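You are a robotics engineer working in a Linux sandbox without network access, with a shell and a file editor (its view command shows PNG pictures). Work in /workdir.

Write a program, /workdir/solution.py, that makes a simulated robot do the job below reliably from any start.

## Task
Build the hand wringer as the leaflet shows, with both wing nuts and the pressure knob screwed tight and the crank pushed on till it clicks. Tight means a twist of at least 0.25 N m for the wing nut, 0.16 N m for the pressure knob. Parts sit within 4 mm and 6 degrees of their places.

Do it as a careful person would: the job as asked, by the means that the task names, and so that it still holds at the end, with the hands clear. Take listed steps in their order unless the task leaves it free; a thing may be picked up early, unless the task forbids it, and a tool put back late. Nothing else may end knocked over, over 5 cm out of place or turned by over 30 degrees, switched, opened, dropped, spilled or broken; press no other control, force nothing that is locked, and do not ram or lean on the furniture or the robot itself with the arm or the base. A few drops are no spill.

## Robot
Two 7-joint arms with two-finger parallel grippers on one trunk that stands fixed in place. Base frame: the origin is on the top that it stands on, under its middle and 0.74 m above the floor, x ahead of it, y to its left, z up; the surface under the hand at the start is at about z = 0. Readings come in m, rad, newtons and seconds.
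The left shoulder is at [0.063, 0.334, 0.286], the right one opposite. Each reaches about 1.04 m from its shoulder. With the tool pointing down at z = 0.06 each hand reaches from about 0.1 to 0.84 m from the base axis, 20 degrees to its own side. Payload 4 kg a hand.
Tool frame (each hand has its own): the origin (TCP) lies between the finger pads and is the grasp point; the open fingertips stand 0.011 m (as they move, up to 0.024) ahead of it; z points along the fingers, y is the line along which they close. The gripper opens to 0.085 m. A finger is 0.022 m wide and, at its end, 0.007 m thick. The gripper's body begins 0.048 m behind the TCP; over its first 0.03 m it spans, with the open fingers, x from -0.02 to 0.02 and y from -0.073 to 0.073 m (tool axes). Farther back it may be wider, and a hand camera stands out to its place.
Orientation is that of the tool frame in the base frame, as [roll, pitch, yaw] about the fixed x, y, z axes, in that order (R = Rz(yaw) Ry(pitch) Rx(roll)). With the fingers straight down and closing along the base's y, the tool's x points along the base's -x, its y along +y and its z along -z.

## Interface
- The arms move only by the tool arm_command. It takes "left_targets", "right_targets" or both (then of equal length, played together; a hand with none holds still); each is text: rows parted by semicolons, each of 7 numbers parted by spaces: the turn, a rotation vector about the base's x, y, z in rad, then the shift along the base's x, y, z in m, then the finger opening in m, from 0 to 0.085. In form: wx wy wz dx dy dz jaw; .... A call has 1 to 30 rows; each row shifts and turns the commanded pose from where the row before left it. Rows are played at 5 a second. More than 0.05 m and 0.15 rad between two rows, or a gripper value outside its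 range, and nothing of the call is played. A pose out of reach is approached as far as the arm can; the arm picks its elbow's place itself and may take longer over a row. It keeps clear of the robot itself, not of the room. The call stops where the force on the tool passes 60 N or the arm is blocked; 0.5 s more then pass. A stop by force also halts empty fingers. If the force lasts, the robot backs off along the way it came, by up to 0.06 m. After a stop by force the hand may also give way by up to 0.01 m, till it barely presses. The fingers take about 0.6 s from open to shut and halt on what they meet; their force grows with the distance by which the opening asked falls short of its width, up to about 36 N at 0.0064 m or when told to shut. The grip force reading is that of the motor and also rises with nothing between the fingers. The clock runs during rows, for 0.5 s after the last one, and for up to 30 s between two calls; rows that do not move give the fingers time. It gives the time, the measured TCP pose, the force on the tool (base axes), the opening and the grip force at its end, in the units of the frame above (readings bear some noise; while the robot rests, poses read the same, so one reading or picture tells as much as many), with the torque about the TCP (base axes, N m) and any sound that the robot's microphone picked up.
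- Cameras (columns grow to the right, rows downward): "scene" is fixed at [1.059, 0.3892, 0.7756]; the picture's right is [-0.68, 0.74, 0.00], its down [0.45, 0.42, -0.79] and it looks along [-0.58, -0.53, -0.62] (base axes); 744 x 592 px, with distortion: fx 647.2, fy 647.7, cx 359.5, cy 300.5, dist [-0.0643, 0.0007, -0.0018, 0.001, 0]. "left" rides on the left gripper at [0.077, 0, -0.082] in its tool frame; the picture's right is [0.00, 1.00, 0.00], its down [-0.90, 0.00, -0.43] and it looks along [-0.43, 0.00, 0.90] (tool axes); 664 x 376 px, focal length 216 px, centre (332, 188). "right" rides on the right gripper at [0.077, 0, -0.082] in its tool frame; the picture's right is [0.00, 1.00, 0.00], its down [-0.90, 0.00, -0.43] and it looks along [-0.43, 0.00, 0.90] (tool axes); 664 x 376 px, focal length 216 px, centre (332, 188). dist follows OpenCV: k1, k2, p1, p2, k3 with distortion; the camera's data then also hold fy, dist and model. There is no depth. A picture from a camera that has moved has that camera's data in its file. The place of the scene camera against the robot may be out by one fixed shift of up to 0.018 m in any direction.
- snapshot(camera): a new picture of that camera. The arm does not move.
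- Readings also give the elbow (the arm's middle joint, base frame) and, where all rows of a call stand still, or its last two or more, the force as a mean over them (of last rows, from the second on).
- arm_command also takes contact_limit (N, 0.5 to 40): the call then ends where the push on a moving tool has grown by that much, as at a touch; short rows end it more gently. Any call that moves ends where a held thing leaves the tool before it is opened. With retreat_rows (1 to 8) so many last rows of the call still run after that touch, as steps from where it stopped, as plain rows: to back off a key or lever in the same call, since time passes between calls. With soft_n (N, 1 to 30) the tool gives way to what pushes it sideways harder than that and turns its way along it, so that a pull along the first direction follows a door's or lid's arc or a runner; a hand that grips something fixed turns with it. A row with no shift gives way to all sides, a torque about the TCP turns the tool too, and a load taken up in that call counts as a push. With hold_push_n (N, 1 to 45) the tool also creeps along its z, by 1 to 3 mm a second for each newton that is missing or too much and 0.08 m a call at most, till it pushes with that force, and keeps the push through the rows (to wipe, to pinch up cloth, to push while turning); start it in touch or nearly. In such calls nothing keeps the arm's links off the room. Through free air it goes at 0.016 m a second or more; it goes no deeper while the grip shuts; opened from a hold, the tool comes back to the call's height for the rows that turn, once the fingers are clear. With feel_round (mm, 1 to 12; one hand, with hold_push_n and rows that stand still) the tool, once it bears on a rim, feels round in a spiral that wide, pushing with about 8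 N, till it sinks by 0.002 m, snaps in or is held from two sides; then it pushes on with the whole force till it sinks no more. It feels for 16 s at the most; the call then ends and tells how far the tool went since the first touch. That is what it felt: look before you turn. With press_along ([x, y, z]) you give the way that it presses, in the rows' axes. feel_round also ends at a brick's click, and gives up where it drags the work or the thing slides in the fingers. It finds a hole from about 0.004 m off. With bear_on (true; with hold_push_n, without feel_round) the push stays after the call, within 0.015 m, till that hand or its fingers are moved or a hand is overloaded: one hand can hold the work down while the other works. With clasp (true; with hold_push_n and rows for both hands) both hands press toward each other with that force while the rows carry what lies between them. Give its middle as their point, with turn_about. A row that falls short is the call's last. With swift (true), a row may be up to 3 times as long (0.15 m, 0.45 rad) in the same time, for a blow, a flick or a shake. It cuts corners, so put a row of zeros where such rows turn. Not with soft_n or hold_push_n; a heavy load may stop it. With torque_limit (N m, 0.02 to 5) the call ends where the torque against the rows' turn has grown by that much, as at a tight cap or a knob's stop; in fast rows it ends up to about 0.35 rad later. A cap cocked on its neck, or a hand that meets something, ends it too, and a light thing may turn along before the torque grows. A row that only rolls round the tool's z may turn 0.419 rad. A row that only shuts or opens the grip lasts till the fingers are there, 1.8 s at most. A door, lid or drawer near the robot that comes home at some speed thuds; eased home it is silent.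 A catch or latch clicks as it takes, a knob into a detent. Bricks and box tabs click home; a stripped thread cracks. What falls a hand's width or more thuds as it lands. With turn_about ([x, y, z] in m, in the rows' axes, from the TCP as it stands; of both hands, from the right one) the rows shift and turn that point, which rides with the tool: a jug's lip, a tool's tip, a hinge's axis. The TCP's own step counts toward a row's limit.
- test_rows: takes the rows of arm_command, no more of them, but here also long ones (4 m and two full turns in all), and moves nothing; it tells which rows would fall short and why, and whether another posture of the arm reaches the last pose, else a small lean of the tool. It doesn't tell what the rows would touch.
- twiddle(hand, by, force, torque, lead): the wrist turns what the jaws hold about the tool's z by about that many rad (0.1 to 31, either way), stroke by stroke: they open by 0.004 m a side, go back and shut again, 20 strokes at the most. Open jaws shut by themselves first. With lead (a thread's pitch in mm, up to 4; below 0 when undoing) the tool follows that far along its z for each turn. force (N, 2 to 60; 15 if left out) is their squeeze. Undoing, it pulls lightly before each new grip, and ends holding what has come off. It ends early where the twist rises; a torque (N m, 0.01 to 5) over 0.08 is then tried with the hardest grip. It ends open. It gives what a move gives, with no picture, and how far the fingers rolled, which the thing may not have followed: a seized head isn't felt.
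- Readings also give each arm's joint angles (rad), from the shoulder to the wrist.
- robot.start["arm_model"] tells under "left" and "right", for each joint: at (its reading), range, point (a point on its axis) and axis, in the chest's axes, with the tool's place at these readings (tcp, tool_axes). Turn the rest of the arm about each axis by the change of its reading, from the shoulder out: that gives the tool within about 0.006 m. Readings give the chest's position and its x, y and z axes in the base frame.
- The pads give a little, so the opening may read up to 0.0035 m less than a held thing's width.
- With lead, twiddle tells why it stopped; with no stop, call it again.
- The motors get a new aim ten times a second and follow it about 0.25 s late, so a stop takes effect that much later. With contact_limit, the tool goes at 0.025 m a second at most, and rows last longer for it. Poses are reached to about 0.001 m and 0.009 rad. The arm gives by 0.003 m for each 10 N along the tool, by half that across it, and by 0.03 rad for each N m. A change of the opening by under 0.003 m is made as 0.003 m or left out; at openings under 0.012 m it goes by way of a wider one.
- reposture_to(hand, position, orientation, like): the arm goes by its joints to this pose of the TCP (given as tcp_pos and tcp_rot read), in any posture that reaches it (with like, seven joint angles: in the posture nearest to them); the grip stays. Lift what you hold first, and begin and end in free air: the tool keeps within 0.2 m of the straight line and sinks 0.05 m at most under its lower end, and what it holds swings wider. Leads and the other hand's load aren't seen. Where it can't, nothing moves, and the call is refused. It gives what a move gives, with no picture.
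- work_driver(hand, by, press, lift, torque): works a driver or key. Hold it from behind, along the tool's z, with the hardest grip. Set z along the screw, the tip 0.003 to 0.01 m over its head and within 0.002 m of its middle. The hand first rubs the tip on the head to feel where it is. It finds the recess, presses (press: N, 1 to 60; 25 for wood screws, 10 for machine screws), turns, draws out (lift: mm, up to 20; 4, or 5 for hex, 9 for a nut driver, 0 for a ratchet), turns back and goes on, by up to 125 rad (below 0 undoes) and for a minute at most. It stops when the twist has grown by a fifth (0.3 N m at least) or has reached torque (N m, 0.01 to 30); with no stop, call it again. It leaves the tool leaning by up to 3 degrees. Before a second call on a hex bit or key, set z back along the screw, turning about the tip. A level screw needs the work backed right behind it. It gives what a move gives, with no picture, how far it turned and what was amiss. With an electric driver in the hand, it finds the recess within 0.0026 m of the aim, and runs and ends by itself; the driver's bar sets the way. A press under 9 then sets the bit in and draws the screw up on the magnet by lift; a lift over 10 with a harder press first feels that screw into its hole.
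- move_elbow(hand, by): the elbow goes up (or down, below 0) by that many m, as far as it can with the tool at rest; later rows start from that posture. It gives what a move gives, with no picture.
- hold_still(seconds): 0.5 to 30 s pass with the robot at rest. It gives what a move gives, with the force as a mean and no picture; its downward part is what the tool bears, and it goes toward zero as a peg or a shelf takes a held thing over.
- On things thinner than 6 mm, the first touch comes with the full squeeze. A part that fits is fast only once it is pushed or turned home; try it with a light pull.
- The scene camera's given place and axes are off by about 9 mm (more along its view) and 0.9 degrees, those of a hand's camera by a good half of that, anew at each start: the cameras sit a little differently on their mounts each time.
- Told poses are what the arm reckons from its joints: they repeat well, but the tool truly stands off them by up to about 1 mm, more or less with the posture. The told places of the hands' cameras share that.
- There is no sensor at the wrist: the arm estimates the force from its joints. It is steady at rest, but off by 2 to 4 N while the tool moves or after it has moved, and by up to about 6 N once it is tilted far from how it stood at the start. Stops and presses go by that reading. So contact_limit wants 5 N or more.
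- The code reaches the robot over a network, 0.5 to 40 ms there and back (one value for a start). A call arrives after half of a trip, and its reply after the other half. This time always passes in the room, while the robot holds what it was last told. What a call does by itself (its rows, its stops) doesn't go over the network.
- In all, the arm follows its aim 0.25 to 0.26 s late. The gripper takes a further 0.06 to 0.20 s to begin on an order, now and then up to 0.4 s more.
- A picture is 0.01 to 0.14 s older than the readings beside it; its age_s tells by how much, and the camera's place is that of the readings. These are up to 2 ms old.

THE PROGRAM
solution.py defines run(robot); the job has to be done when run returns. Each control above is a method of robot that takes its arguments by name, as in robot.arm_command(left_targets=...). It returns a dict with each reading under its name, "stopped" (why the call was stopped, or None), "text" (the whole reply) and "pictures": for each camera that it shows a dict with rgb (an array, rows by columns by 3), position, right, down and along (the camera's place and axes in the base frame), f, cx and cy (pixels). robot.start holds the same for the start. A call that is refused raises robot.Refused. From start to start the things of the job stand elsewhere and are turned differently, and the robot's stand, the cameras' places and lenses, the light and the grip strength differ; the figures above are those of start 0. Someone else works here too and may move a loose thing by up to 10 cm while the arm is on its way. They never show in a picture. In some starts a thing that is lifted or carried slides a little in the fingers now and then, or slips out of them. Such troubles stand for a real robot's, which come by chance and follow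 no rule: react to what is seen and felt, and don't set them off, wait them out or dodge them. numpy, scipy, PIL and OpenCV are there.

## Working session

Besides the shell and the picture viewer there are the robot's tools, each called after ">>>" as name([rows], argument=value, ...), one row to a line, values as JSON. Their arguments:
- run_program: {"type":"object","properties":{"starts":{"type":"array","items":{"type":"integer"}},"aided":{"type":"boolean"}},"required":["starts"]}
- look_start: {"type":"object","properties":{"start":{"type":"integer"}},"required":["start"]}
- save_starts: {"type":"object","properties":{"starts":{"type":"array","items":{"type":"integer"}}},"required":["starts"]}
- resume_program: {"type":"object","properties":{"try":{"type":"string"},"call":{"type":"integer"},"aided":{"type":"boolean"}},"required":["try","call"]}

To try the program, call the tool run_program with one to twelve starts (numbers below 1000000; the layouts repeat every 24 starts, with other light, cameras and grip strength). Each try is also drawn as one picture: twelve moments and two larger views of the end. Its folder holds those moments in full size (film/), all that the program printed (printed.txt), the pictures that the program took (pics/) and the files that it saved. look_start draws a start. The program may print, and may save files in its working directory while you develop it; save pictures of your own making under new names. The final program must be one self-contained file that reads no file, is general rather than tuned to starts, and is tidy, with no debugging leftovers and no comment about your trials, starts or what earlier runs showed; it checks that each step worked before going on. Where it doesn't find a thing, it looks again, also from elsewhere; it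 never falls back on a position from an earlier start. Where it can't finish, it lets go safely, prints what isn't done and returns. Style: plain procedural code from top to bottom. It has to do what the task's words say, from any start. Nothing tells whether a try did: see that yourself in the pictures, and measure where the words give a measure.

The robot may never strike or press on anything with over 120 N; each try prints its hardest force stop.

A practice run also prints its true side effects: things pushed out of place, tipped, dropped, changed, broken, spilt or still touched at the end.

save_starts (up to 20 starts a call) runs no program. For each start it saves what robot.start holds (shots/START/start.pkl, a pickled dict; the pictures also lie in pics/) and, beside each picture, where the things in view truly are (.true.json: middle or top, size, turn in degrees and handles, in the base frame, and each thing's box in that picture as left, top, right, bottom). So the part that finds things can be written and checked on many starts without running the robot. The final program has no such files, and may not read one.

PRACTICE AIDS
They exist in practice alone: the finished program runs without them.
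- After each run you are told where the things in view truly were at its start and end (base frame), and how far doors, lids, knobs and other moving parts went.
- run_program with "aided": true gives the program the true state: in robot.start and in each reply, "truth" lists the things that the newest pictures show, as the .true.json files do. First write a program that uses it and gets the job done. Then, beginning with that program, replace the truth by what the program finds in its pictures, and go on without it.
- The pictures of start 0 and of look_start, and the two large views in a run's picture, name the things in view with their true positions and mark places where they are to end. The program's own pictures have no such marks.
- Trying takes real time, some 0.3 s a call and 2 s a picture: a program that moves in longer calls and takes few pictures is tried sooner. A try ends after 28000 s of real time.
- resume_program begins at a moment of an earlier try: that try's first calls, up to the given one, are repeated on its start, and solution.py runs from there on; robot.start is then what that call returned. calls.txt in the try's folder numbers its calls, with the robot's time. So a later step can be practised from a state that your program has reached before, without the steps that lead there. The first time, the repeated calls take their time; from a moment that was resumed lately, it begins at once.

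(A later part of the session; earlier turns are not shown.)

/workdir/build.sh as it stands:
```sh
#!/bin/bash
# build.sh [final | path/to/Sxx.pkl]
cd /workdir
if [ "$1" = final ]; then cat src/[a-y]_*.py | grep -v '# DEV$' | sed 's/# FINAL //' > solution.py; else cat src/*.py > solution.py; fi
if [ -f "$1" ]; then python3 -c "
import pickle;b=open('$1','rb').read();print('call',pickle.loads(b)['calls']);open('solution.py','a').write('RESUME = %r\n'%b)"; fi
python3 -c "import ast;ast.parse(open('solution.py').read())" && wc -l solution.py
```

```bash
cd /workdir && cat src/f_hands.py
```

```text
# ---------------------------------------------------------------- measuring at the wringer

def near_things(thing, T, reach=0.2):
    return [other for other in loose_things([thing])
            if np.linalg.norm(middle_of(other) - T[:3, 3]) < reach + SHAPES[other["kind"]]["radius"]]


def loose_parts(thing, T, reach):
    """The parts that lie about within reach of a thing at T, the nearest first."""
    parts = [other for other in near_things(thing, T, reach)
             if other["kind"] in SEATS and not any(other.get(state) for state in ("fitted", "place", "waiting"))]
    return sorted(parts, key=lambda other: clearance(SHAPES[thing["kind"]], T, *models([other])[0], reach))


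def watch(hand, thing, T):
    """Takes a picture of a part at T from the side, with the hand that doesn't hold it."""
    shape, holder = SHAPES[thing["kind"]], other_hand(hand)
    middle, points = apply(T, shape["middle"]), apply(T, shape["at"][::len(shape["at"]) // 40])
    blockers = models(near_things(thing, T, 0.05)) + [(hand_model(STATE[holder]["jaw"]), tool(holder))]
    first_ray = unit(middle - (tool(holder) @ CAMERA)[:3, 3])
    options = []
    for heading, slant, far in itertools.product(range(0, 360, 30), (40, 55, 70), (0.17, 0.22, 0.3)):
        V = view_pose(middle, far + 0.3 * shape["radius"], heading, slant)
        eye = (V @ CAMERA)[:3, 3]
        ray = unit(middle - eye)
        q, strain = postures(hand, V)
        if len(q):
            shown = ~np.any([hidden(other, apply(inv(B), points), apply(inv(B), eye)) for other, B in blockers], 0)
            broadside = 1 - 0.8 * abs(ray @ T[:3, 1]) * (shape["radius"] > 0.06)
            options.append((shown.mean() ** 2 * (0.3 + np.linalg.norm(np.cross(ray, first_ray))) * broadside / far
                            / (1 + 0.1 * strain.min() + distance(V, STATE[hand]["aim"]) ** 0.3), V))
    return look_from(hand, [V for _, V in sorted(options, key=lambda option: -option[0])])


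def register(picture, things, hiding):
    """Corrects the pose from which a picture was taken, so that it agrees with these things in it."""
    told, lens = picture["tool"], CAMERA @ STATE[picture["hand"]]["mount"]
    hiding = picture["hands"] + hiding

    def scene(x):
        return [(picture, SHAPES[thing["kind"]], thing["at"], told @ nudge(x) @ lens, hiding) for thing in things]

    offsets, share, sigma = fit_edges(scene, [0.0015] * 3 + [0.003] * 3, (5, 3, 2, 1.5))
    log("  registered", picture["hand"], offsets[:3] / MM, offsets[3:] * 1000, "%.2f" % share, sigma[:3] / MM)  # DEV
    return {**picture, "tool": told @ nudge(offsets)}


def measure(thing, T, pictures, pivot, spread, strays):
    """Fits a part that is at T to within the spread, or has strayed by one of these offsets, both taken about the
    pivot; gives its pose and the share of its edges that were found."""
    shape = SHAPES[thing["kind"]]
    around = models(near_things(thing, T))
    views = [(picture, camera(picture), picture["hands"] + around) for picture in pictures]

    def moved(offsets):
        return pivot @ nudge(offsets) @ inv(pivot) @ T

    poses = [T] + [moved(offsets) for offsets in strays]
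    starts = [0]
    for i in scan_edges(shape, poses, views).argsort()[::-1][:60]:
        if len(starts) < 5 and all(np.abs(apply(poses[i] - poses[k], shape["points"])).max() > 0.0025 for k in starts[1:]):
            starts.append(i)
    found = []
    for number, i in enumerate(starts):
        start = np.array(strays[i - 1]) if i else np.zeros(6)
        offsets, share, sigma = fit_edges(lambda x: [(p, shape, moved(start + x), C, hiding) for p, C, hiding in views],
                                          np.array(spread) * (2 if number else 1), (3, 2, 2, 1.5))
        log("    fit", (offsets + start)[:3] / MM, np.degrees((offsets + start)[3:]), "%.2f" % share, sigma[:3] / MM)  # DEV
        found.append((share - (number > 0) * (0.05 if len(pictures) > 1 else 0.12), moved(start + offsets), share))
    return max(found, key=lambda one: one[0])[1:]


def sight(hand, thing, T, place):
    """Pictures of a part at about T by this hand and by the other, brought into line with what it is to go on."""
    pictures = watch(other_hand(hand), thing, T)
    pictures = [take_picture(hand)] + pictures
    hiding = models(near_things(thing, T)) + [(SHAPES[thing["kind"]], T)]
    return pictures[0]["tool"], [register(p, place["on"], hiding) if place["on"] else p for p in pictures]


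def fit_held(hand, pictures):
    """Measures how the part sits in the fingers; the first picture is this hand's own."""
    held, true = STATE[hand]["held"], pictures[0]["tool"]
    thing = held["thing"]
    radius = SHAPES[thing["kind"]]["radius"]
    slides = [(x, 0, z, 0, tip, 0) for x in np.arange(-8, 8.1) * 0.0012 for z in np.arange(-4, 8.1) * 0.0012
              for tip in np.arange(-8, 8.1) * min(0.07, 0.002 / radius)]
    T, share = measure(thing, true @ inv(held["at"]), pictures, true @ shift(z=fingertip(held["width"]) - 0.007),
                       (0.0006, 0.0002, 0.0006, 0.003, 0.004, 0.005 if radius > 0.06 else 0.015), slides)
    log("  held", thing["kind"], "slid", (inv(true @ inv(held["at"])) @ T)[:3, 3] / MM, "%.1f" % angle(true @ inv(held["at"]), T), "%.2f" % share)  # DEV
    keep_fit(pictures, thing, T)  # DEV
    held["at"], thing["at"] = inv(T) @ true, T


# ---------------------------------------------------------------- taking and setting down

def nearest_likeness(kind, T, wanted):
    return min((T @ likeness for likeness in likenesses(kind)), key=lambda other: angle(other, wanted))


def misfit(kind, A, B):
    """How far a part's edges at one pose are from those at another."""
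    edges = SHAPES[kind]["at"]
    return cdist(apply(A, edges[::3]), apply(B, edges)).min(1).max()


def close_on(hand, thing, T, grip):
    """Shuts the fingers on a part at T; tells whether they hold it, and opens them again if they don't."""
    rough = grip["use"] == "rough"
    width = set_jaw(hand, 0 if rough else grip["width"] - (0.008 if thing["kind"] == "drip pan" else 0.018))
    log("  gripped", thing["kind"], "%.1f of %.1f" % (width / MM, grip["width"] / MM), reading(hand, "gripper_force"))  # DEV
    if (0.006 if rough else max(grip["width"] - 0.0045, grip["width"] / 2)) < width < grip["width"] + 0.002:
        STATE[hand]["held"] = {**grip, "thing": thing, "at": inv(T) @ STATE[hand]["aim"], "taken": STATE[hand]["aim"],
                               "width": width if rough else grip["width"]}
    else:
        set_jaw(hand, grip["opening"])
    return bool(STATE[hand]["held"])


def still_there(thing, pictures):
    """Finds a part again in new pictures, in its seat if it was put in one, else on the top near where it was."""
    if thing.get("place"):
        T, share = measure(thing, thing["at"], pictures, pose(middle_of(thing)), [0.0015] * 3 + [0.02] * 3, [])
        log("  still", (T - thing["at"])[:3, 3] / MM, "%.2f" % share)  # DEV
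        if share > 0.4:
            thing["at"] = T
            return True
    thing["lost"] = not (refind(thing, pictures, 0.12, 0.85) or thing.pop("confirmed", False))
    return not thing["lost"]


def look_after(thing, pictures):
    """Notes where the loose things near a part have got to."""
    boards = [board for board in near_things(thing, thing["at"], 0.1) if board["kind"] in ("rack", "roller rest")]
    for other in loose_parts(thing, thing["at"], 0.2) + boards:
        before = dict(other)
        if refind(other, pictures, 0.12, 0.85) and misfit(other["kind"], other["at"], before["at"]) < 0.004:
            other.update(before)


def reach_down(hand, thing, end, grip):
    """Brings the open fingers round a part; for a thin one they feel for what it lies on."""
    tips, points = lowest(hand_model(grip["width"]), end), apply(thing["at"], SHAPES[thing["kind"]]["points"])[:, 2]
    glide(hand, end @ shift(z=-0.035))
    if np.ptp(points) > 0.005 or tips < points.min() - 0.0005:
        return glide(hand, shift(z=max(0, 0.0008 - tips)) @ end, 0.01, contact_limit=14)
    glide(hand, end @ shift(z=0.005), 0.003, contact_limit=10)
    return tool(hand)[2, 3] < end[2, 3] + 0.002


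def pick_up(thing, stance):
    """Looks at a part once more and lifts it; tells whether the hand has it."""
    hand, grip, kind = stance["hand"], stance["grip"], thing["kind"]
    park(other_hand(hand))
    end = stance["at"] @ grip["at"]
    heading = heading_of(-end[:3, 0])
    pictures = look_down(hand, middle_of(thing), 0.17 + 0.6 * SHAPES[kind]["radius"],
                         (heading + 90, heading - 90, heading, heading + 180))
    set_jaw(hand, grip["opening"])
    go(hand, end @ shift(z=-0.06), stance["joints"])
    pictures.append(take_picture(hand))
    if not still_there(thing, pictures):
        return False
    keep_fit(pictures, thing, thing["at"])  # DEV
    T = nearest_likeness(kind, thing["at"], stance["at"])
    if distance(T, stance["at"]) > 0.008 or angle(T, stance["at"]) > 12:
        return False
    if reach_down(hand, thing, T @ grip["at"], grip) and close_on(hand, thing, T, grip):
        care = {"contact_limit": 25} if thing.pop("place", None) else {}
        if glide(hand, pose(stance["place"]["rise"] * stance["place"]["way"]) @ STATE[hand]["aim"], 0.015, **care) or not care:
            return True
        glide(hand, STATE[hand]["held"]["taken"], 0.015, contact_limit=14)
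        STATE[hand]["held"], thing["lost"] = None, True
        set_jaw(hand, grip["opening"])
    shun(stance)
    glide(hand, STATE[hand]["aim"] @ shift(z=-0.06))
    look_after(thing, pictures)
    return False


def let_go(hand):
    """Opens the fingers and draws them back."""
    arm = STATE[hand]
    held, arm["held"] = arm["held"], None
    if held:
        set_jaw(hand, held["opening"])
    glide(hand, arm["aim"] @ shift(z=-0.06), 0.015)


def line_up(stance):
    """Brings the held part before its place and corrects its pose there; gives the tool's pose at the place."""
    hand, place = stance["hand"], stance["place"]
    thing, out = STATE[hand]["held"]["thing"], pose(place["rise"] * place["way"])
    end = stance["at"] @ STATE[hand]["held"]["at"]
    go(hand, out @ end, stance["joints"])
    for _ in range(4 * bool(place["on"])):
        told, pictures = sight(hand, thing, thing["at"], place)
        fit_held(hand, pictures)
        before, end = end, stance["at"] @ inv(thing["at"]) @ told
        glide(hand, out @ end)
        log("  corrected", (end - before)[:3, 3] / MM, "%.2f" % angle(end, before))  # DEV
        if distance(end, before) < 0.003 and angle(end, before) < 2:
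            break
    return end


def lower_in(stance, aim, slack):
    """Lowers the held part to within slack of its place, aiming so far short; gives the tool's pose at the place."""
    hand, way = stance["hand"], stance["place"]["way"]
    held = STATE[hand]["held"]
    across = np.array([np.cross(stance["at"][:3, 0], way), stance["at"][:3, 0]])
    for aside in ((0, 0), (0, 0), (1.4, 0), (-1.4, 0), (0, 1.4), (0, -1.4)):
        end = pose(aside @ across * MM) @ line_up(stance)
        # The fingertips reach the top bar sooner than a washer does.
        sooner = max(0, stance["at"][2, 3] - lowest(hand_model(held["width"]), end) - aim) * (held["thing"]["kind"] == "washer")
        stop = pose((aim + sooner) * way) @ end
        glide(hand, pose(stance["place"]["rise"] * way) @ end)
        glide(hand, stop, 0.01, contact_limit=12)
        if (tool(hand) - end)[:3, 3] @ way > slack + sooner and reading(hand, "wrist_force") @ way < 6:
            glide(hand, stop, 0.005, contact_limit=14)
        left = (tool(hand) - end)[:3, 3] @ way  # DEV
        log("  left", "%.1f" % (left / MM), "slack", slack + sooner)  # DEV
        if (tool(hand) - end)[:3, 3] @ way < slack + sooner:
            return end
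        glide(hand, pose(stance["place"]["rise"] * way) @ end, 0.012)
    raise RuntimeError(f"the {held['thing']['kind']} didn't go into its place")


def set_down(stance):
    """Puts the held part in its seat and lets it go."""
    thing = STATE[stance["hand"]]["held"]["thing"]
    lower_in(stance, stance["short"] or -0.002, stance["short"] + 0.003)
    let_go(stance["hand"])
    thing["at"] = stance["at"]


def lay_down(hand):
    """Lowers the held part until it touches the top, and lets it go."""
    arm = STATE[hand]
    thing = arm["held"]["thing"]
    height = min(lowest(shape, arm["aim"] @ offset) for shape, offset in hand_and_load(hand))
    glide(hand, shift(z=-height - 0.003) @ arm["aim"], 0.008, contact_limit=10)
    let_go(hand)
    thing["at"] = shift(z=-lowest(SHAPES[thing["kind"]], thing["at"])) @ thing["at"]


def hand_over(giving, taking):
    """Passes the held part to the other hand."""
    giver, taker, grip = giving["hand"], taking["hand"], taking["grip"]
    thing = STATE[giver]["held"]["thing"]
    go(giver, giving["at"] @ STATE[giver]["held"]["at"], giving["joints"])
    set_jaw(taker, grip["opening"])
    go(taker, taking["at"] @ grip["at"] @ shift(z=-0.075), taking["joints"])
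    pictures = [take_picture(giver), take_picture(taker)]
    fit_held(giver, pictures)
    T = nearest_likeness(thing["kind"], thing["at"], taking["at"])
    end = T @ grip["at"]
    glide(taker, end @ shift(z=-0.05))
    if not (glide(taker, end, 0.01, contact_limit=14) and close_on(taker, thing, T, grip)):
        glide(taker, end @ shift(z=-0.075))
        raise RuntimeError(f"the {thing['kind']} couldn't be handed over")
    let_go(giver)
    park(giver)


def wrist_turn(hand):
    return STATE[hand]["signs"][6] * reading(hand, "joint angles")[6]


def twist(hand):
    """The torque that works against tightening."""
    return -reading(hand, "ft_torque") @ tool(hand)[:3, 2]


def wind(hand, zero, tight):
    """Turns what the fingers hold until the wrist stands at a quarter turn; tells whether the twist reached tight."""
    for _ in range(12):
        rest = np.pi / 2 - wrist_turn(hand)
        if rest < 0.15:
            break
        if STATE["reading"]["stopped"] or twist(hand) - zero > 0.6 * tight:
            roll(hand, 0.08, step=0.05)
        else:
            roll(hand, rest, 0.0005 * rest, 0.125, torque_limit=0.42)
        log("NOTE wind", "q7 %.2f twist %.2f w %.1f z %.1f" % (wrist_turn(hand), twist(hand) - zero, reading(hand, "grip_width") / MM, tool(hand)[2, 3] / MM), reading(hand, "wrist_force"))  # DEV
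        if twist(hand) - zero > tight:
            return True
    return False


def grip_anew(hand, T, width):
    """Shuts the fingers at the place of T and along its z; tells whether they hold something this wide."""
    arm = STATE[hand]
    if not arm["jaw"]:
        set_jaw(hand, 0.048)
    for _ in range(3):
        arm["aim"] = tool(hand)
        goal = pose(T[:3, 3], (turn_onto(arm["aim"][:3, 2], T[:3, 2]) @ arm["aim"])[:3, :3])
        if glide(hand, goal, 0.004) and distance(tool(hand), goal) < 0.002:
            break
    return -0.0045 < set_jaw(hand, 0) - width < 0.005


def screw_in(stance):
    """Sets the held nut or knob on its thread and turns it, half a turn at a time, until it is tight."""
    hand, grip = stance["hand"], stance["grip"]
    arm = STATE[hand]
    thing = arm["held"]["thing"]
    lead_in, tight = THREADS[thing["kind"]]
    joints = np.r_[stance["joints"][:6], -1.9 * arm["signs"][6]]
    spun = turn(Z, np.degrees((stance["joints"] - joints)[6] * arm["signs"][6]))
    end = lower_in({**stance, "at": stance["at"] @ spun, "joints": joints}, 0.0, lead_in)
    home, arm["held"] = end @ inv(arm["held"]["at"]) @ grip["at"], None
    height, zeros = (tool(hand) - end)[2, 3], [0.0]
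    park(other_hand(hand))
    for _ in range(30):
        thing["fast"] = wind(hand, np.mean(zeros), tight)
        if thing["fast"]:
            break
        set_jaw(hand, 0.048)
        roll(hand, -np.pi)
        zeros.append(twist(hand))
        height = max(height - 0.0006, 0.002)
        if not any(grip_anew(hand, shift(z=height - lower) @ home, grip["width"]) for lower in (0, 0.002)):
            break
    thing["at"] = pose(stance["at"][:3, 3], (tool(hand) @ turn(Z, -28) @ inv(grip["at"]))[:3, :3])
    set_jaw(hand, 0.048)
    let_go(hand)


def push_on(stance):
    """Pushes the held crank onto its shaft until it clicks."""
    hand, way = stance["hand"], stance["place"]["way"]
    arm = STATE[hand]
    thing = arm["held"]["thing"]
    STATE["clicked"] = False
    end = lower_in(stance, -0.002, 0.008)
    for _ in range(25):
        if STATE["clicked"] or np.linalg.norm(reading(hand, "wrist_force")) > 54:
            break
        glide(hand, pose(-0.0012 * way) @ arm["aim"])
        log("NOTE push", (tool(hand) - end)[:3, 3] / MM, reading(hand, "wrist_force"))  # DEV
    for _ in range(5):
        push = reading(hand, "wrist_force") @ way
        if push > 6:
            glide(hand, pose(0.00012 * push * way) @ arm["aim"])
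    arm["aim"] = tool(hand)
    if not STATE["clicked"]:
        glide(hand, pose(stance["place"]["rise"] * way) @ end, 0.005)
        raise RuntimeError("the crank didn't click")
    let_go(hand)
    thing.update(at=stance["at"], fast=True)


def crank_way(hand, crank, raised_by, play):
    """The poses through which fingers that have this much play round the crank's handle turn it back by so many degrees."""
    axes, sign = pose(axes=all_of("frame")[0]["at"][:3, :3]), np.sign(raised_by)

    for share, lean, yaw in itertools.product((0.5, 0.35), (15, 0, 30, 45, -15), (-90, 90)):
        grasp = turn(X, -lean) @ turn(Z, yaw) @ DOWN @ shift(z=-0.015)
        way = [pose(apply(crank["at"] @ turn(Y, -done), (0, 0.052, -0.055))) @ axes @ turn(Y, share * (raised_by - done))
               @ shift(x=lead * sign) @ grasp
               for done, lead in zip(raised_by * np.array([0, 1, 2, 3, 4, 5, 6, 6]) / 6, [0] + [play] * 6 + [0])]
        way = [way[0] @ shift(z=-0.06), *way, way[-1] @ shift(z=-0.06)]
        joints = [posture(hand, T) for T in way]
        if all(q is not None and link_room(hand, q) > 0 and np.abs(q - joints[0]).max() < 1.5
               and is_clear(hand_model(0.033), T, 0.004, loose_things([crank])) for q, T in zip(joints, way)):
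            yield way


def hang_down(crank):
    """Turns the fitted crank by its handle until it is seen to hang straight down."""
    frame, hand = all_of("frame")[0], min(HANDS, key=lambda hand: distance(tool(hand), crank["at"]))
    for attempt in range(6):
        pictures = sight(hand, crank, crank["at"], place_at(crank["at"], on=[frame]))[1]
        T, share = measure(crank, crank["at"], pictures, crank["at"], [0.001] * 3 + [0.01, 0.04, 0.01],
                           [(0, 0, 0, 0, swung, 0) for swung in np.arange(-2, 2, 0.03)])
        keep_fit(pictures, crank, T); log("NOTE share", share)  # DEV
        if share > 0.35:
            crank["at"] = T
        raised_by = np.degrees(rotvec(inv(frame["at"]) @ crank["at"])[1])
        log("NOTE crank raised by %.1f" % raised_by)  # DEV
        if abs(raised_by) < 3 + 0.5 * attempt:
            return
        for hand, way in ((hand, way) for hand in HANDS for way in crank_way(hand, crank, raised_by, 0.007 + 0.001 * attempt)):
            park(other_hand(hand))
            set_jaw(hand, 0.033)
            if travel(hand, way[0], posture(hand, way[0])):
                break
        else:
            break
        if all(glide(hand, T, 0.01, contact_limit=25) for T in way[1:-1]):
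            crank["at"] = crank["at"] @ turn(Y, -raised_by)
        glide(hand, STATE[hand]["aim"] @ shift(z=-0.06), 0.015)
    raise RuntimeError("the crank is on, but doesn't hang straight down")


def seated(hand, thing, place):
    """Looks whether a part that was let go sits at its place."""
    wanted = thing["at"]
    pictures = sight(hand, thing, wanted, place)[1]
    strays = [(*up * place["way"], *lean * axis) for up in np.arange(0, place["rise"], 0.0012)
              for axis in wanted[:3, :2].T for lean in np.arange(-4, 5) * 0.002 / SHAPES[thing["kind"]]["radius"]]
    T, share = measure(thing, wanted, pictures, pose(middle_of(thing)), [0.001] * 3 + [0.012] * 3, strays)
    keep_fit(pictures, thing, T)  # DEV
    log("  seated", thing["kind"], (inv(wanted) @ T)[:3, 3] / MM, "%.1f" % angle(T, wanted), "%.2f" % share)  # DEV
    if share < 0.3:
        return thing.get("fast") or not search(thing, 1)
    rise = max(place["rise"] - (T - wanted)[:3, 3] @ place["way"], 0.02)
    thing.update(at=T, place=place_at(T, rise, place["way"]))
    return share < 0.5 or (distance(T, wanted) < 0.004 and angle(T, wanted) < 7)


def look_round(hand, middle, far):
    """Takes pictures of a place from four sides."""
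    front = heading_of(all_of("frame")[0]["at"][:3, 0])
    return [picture for heading in front + np.arange(0, 360, 90) for picture in look_from(
        hand, [view_pose(middle, far + more, heading + aside, slant)
               for slant in (45, 30) for more in (0, 0.07) for aside in (0, 25, -25)])]


def search(thing, rounds=3):
    """Seeks a part, ever farther from where it was; tells whether it was found."""
    kind, last, middle, pictures = thing["kind"], thing["at"], middle_of(thing) * (1, 1, 0), []
    first, second = sorted(HANDS, key=lambda hand: np.linalg.norm(STATE[hand]["shoulder"] - middle) + 0.2 * (hand == "left"))
    for hand, aside, far, reach in ((first, 0.07, 0.27, 0.17), (first, 0.17, 0.36, 0.35), (second, 0.2, 0.4, 0.6))[:rounds]:
        park(other_hand(hand))
        set_jaw(hand, 0.085)
        for heading in range(0, 360, 180 if aside < 0.1 else 90):
            pictures += look_down(hand, middle + apply(turn(Z, heading), aside * X), far, (heading, heading + 90, heading - 90))
        if not refind(thing, pictures, reach, 0.95):
            pictures += look_round(hand, middle + 0.04 * Z, far) if aside != 0.17 else []
            if not locate(thing, pictures, reach):
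                continue
            closer = look_round(hand, middle_of(thing), 0.16 + 0.5 * SHAPES[kind]["radius"])
            closer += best_views(pictures, kind, thing["at"], loose_things([thing]), 2)
            if not locate(thing, closer, 0.04):
                thing.update(at=pose(middle + 0.1 * Z), lost=True)
                continue
            keep_fit(closer, thing, thing["at"])  # DEV
            pictures += closer[:-2]
        thing["confirmed"] = misfit(kind, thing["at"], last) < 0.008
        look_after(thing, pictures)
        return True
    return False


def knob_socket():
    """Looks where the rack is now; gives the place in it where the knob stands upright."""
    rack = all_of("rack")[0]
    hand = min(HANDS, key=lambda hand: np.linalg.norm(STATE[hand]["shoulder"] - middle_of(rack)) + 0.2 * (hand == "left"))
    park(other_hand(hand))
    headings = heading_of(rack["at"][:3, 0]) + np.array([0, 180, 30, -150])
    refind(rack, look_down(hand, middle_of(rack), 0.2, headings) + look_down(hand, middle_of(rack), 0.24, headings + 90), 0.05, 0.88)
    return place_at(rack["at"] @ shift(0, 0.0581, 0.0105), 0.032, short=0.002, on=[rack])


def lies_at(thing, place):
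    """Whether a part that only has to be laid in its place lies there."""
    aside = abs(apply(inv(place["at"]), thing["at"][:3, 3])[1]) * (thing["kind"] == "upper roller")
    return (place["use"] == "" and thing["kind"] != "crank" and aside < 0.0017
            and misfit(thing["kind"], thing["at"], place["at"]) < 0.004)


def put_aside(hand):
    """Lays what the hand holds on a free piece of the top, the way it lay before, or else under the upright hand."""
    held = STATE[hand]["held"]
    if held:
        thing = held["thing"]
        lying = (held["taken"] if held["taken"][2, 2] < -0.45 else DOWN) @ inv(held["at"])
        for T in free_places(thing, [lying]):
            end = shift(z=max(0, -lowest(hand_model(held["width"]), T @ held["at"]))) @ T @ held["at"]
            if posture(hand, end) is not None and way_clear(hand, [end], 0.005, -0.001) and travel(hand, shift(z=0.06) @ end, give=0.015):
                lay_down(hand)
                thing["lost"] = True
                return
        raise RuntimeError(f"no place was found to lay the {thing['kind']} down")


def drag(thing, hand, start, joints, offset):
    """Presses the shut fingers on a part and draws it along by the offset."""
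    arm = STATE[hand]
    park(other_hand(hand))
    set_jaw(hand, 0)
    go(hand, start @ shift(z=-0.06), joints)
    if glide(hand, start @ shift(z=-0.005), 0.01, contact_limit=14):
        glide(hand, shift(z=-0.008) @ start, 0.003, contact_limit=8)
        glide(hand, shift(z=-0.0015) @ arm["aim"])
        glide(hand, pose(offset) @ arm["aim"], 0.005, contact_limit=25)
        glide(hand, shift(z=0.03) @ arm["aim"], 0.015)
    glide(hand, arm["aim"] @ shift(z=-0.04))
    thing.update(at=pose(offset / 2) @ thing["at"], lost=True)


def make_room(thing, goal):
    """Moves away a loose part that keeps the fingers from a part or from its goal, or draws the part out of its corner."""
    kind = thing["kind"]
    for place in [goal] * bool(goal) + [place_of(thing)]:
        near = loose_parts(thing, place["at"], 0.3)
        count = next((count for count in range(len(near) + 1)
                      if stances(kind, place, loose_things([thing, *near[:count]]))), 0)
        if count:
            thing["waiting"] = True
            bring(near[count - 1], None)
            thing["waiting"] = False
            return
    way = plan_drag(thing)
    log("DRAG", kind, way and (way[0], way[1][:3, 2], way[3]))  # DEV
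    if way:
        drag(thing, *way)
    elif thing.get("baffling"):
        raise RuntimeError(f"no grip was found that moves the {kind}")
    else:
        thing.update(baffling=True, lost=True)


def carry(thing, stages, goal):
    """Makes one move of a part; tells whether that has brought it to its goal."""
    log("PLAN", thing["kind"], [(s["hand"], round(float(s["cost"]), 1), float(s["short"])) for s in stages], stages[0]["grip"]["use"], stages[0]["grip"]["at"][:3, 2], stages[0]["grip"]["at"][:3, 3] / MM, "" if stages[-1]["place"] is goal else stages[-1]["at"][:3, 3])  # DEV
    if not pick_up(thing, stages[0]):
        return False
    if len(stages) == 4:
        hand_over(*stages[1:3])
    last = stages[-1]
    if last["place"] is not goal:
        line_up(last)
        lay_down(last["hand"])
        return goal is None
    (screw_in if goal["use"] == "screw" else push_on if thing["kind"] == "crank" else set_down)(last)
    return seated(last["hand"], thing, goal) or thing.get("fast")


def bring(thing, goal):
    """Moves a part to its goal, or out of the way if it has none, trying again where something goes amiss."""
    thing["bound for"] = [goal["at"]] if goal else []
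    for _ in range(14):
        if thing.get("lost") and not search(thing):
            raise RuntimeError(f"the {thing['kind']} wasn't found again")
        if goal and lies_at(thing, goal):
            return
        if STATE["reading"]["clock"] - STATE["began"] > 1200: raise RuntimeError("too slow")  # DEV
        target = knob_socket() if goal and thing["kind"] == "pressure knob" and thing["at"][2, 2] < 0.9 else goal
        stages = plan_move(thing, target)
        if STATE.pop("force drag", 0): stages = None  # DEV
        if not stages:
            make_room(thing, target)
            continue
        try:
            if carry(thing, stages, target) and target is goal:
                return
        except RuntimeError as trouble:
            print(f"Trying again: {trouble}.")
            log("TROUBLE", trouble)  # DEV
            for stance in stages:
                shun(stance)
            for hand in HANDS:
                put_aside(hand)
    raise RuntimeError(f"the {thing['kind']} couldn't be brought to its place")
```

```bash
cd /workdir && ./build.sh && cp -r src v/src_2200 && tail -3 solution.py | cut -c1-200
```

```text
2473 solution.py
                    glide(hand, G); tilt = t; break  # DEV
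        log("DROP", held["thing"]["kind"], "%.1f" % (STATE["reading"]["clock"] - d[1]), "tilt %.0f" % tilt, middle_of(held["thing"]), "in frame", apply(inv(all_of("frame")[0]["at"]), middle_of(held["t
        for w in (min(0.085, held["width"] + 0.006), STATE[hand]["jaw"]): order("arm_command", **{hand + "_targets": "; ".join(["0 0 0 0 0 0 %.4f" % w] * 4)})  # DEV
```

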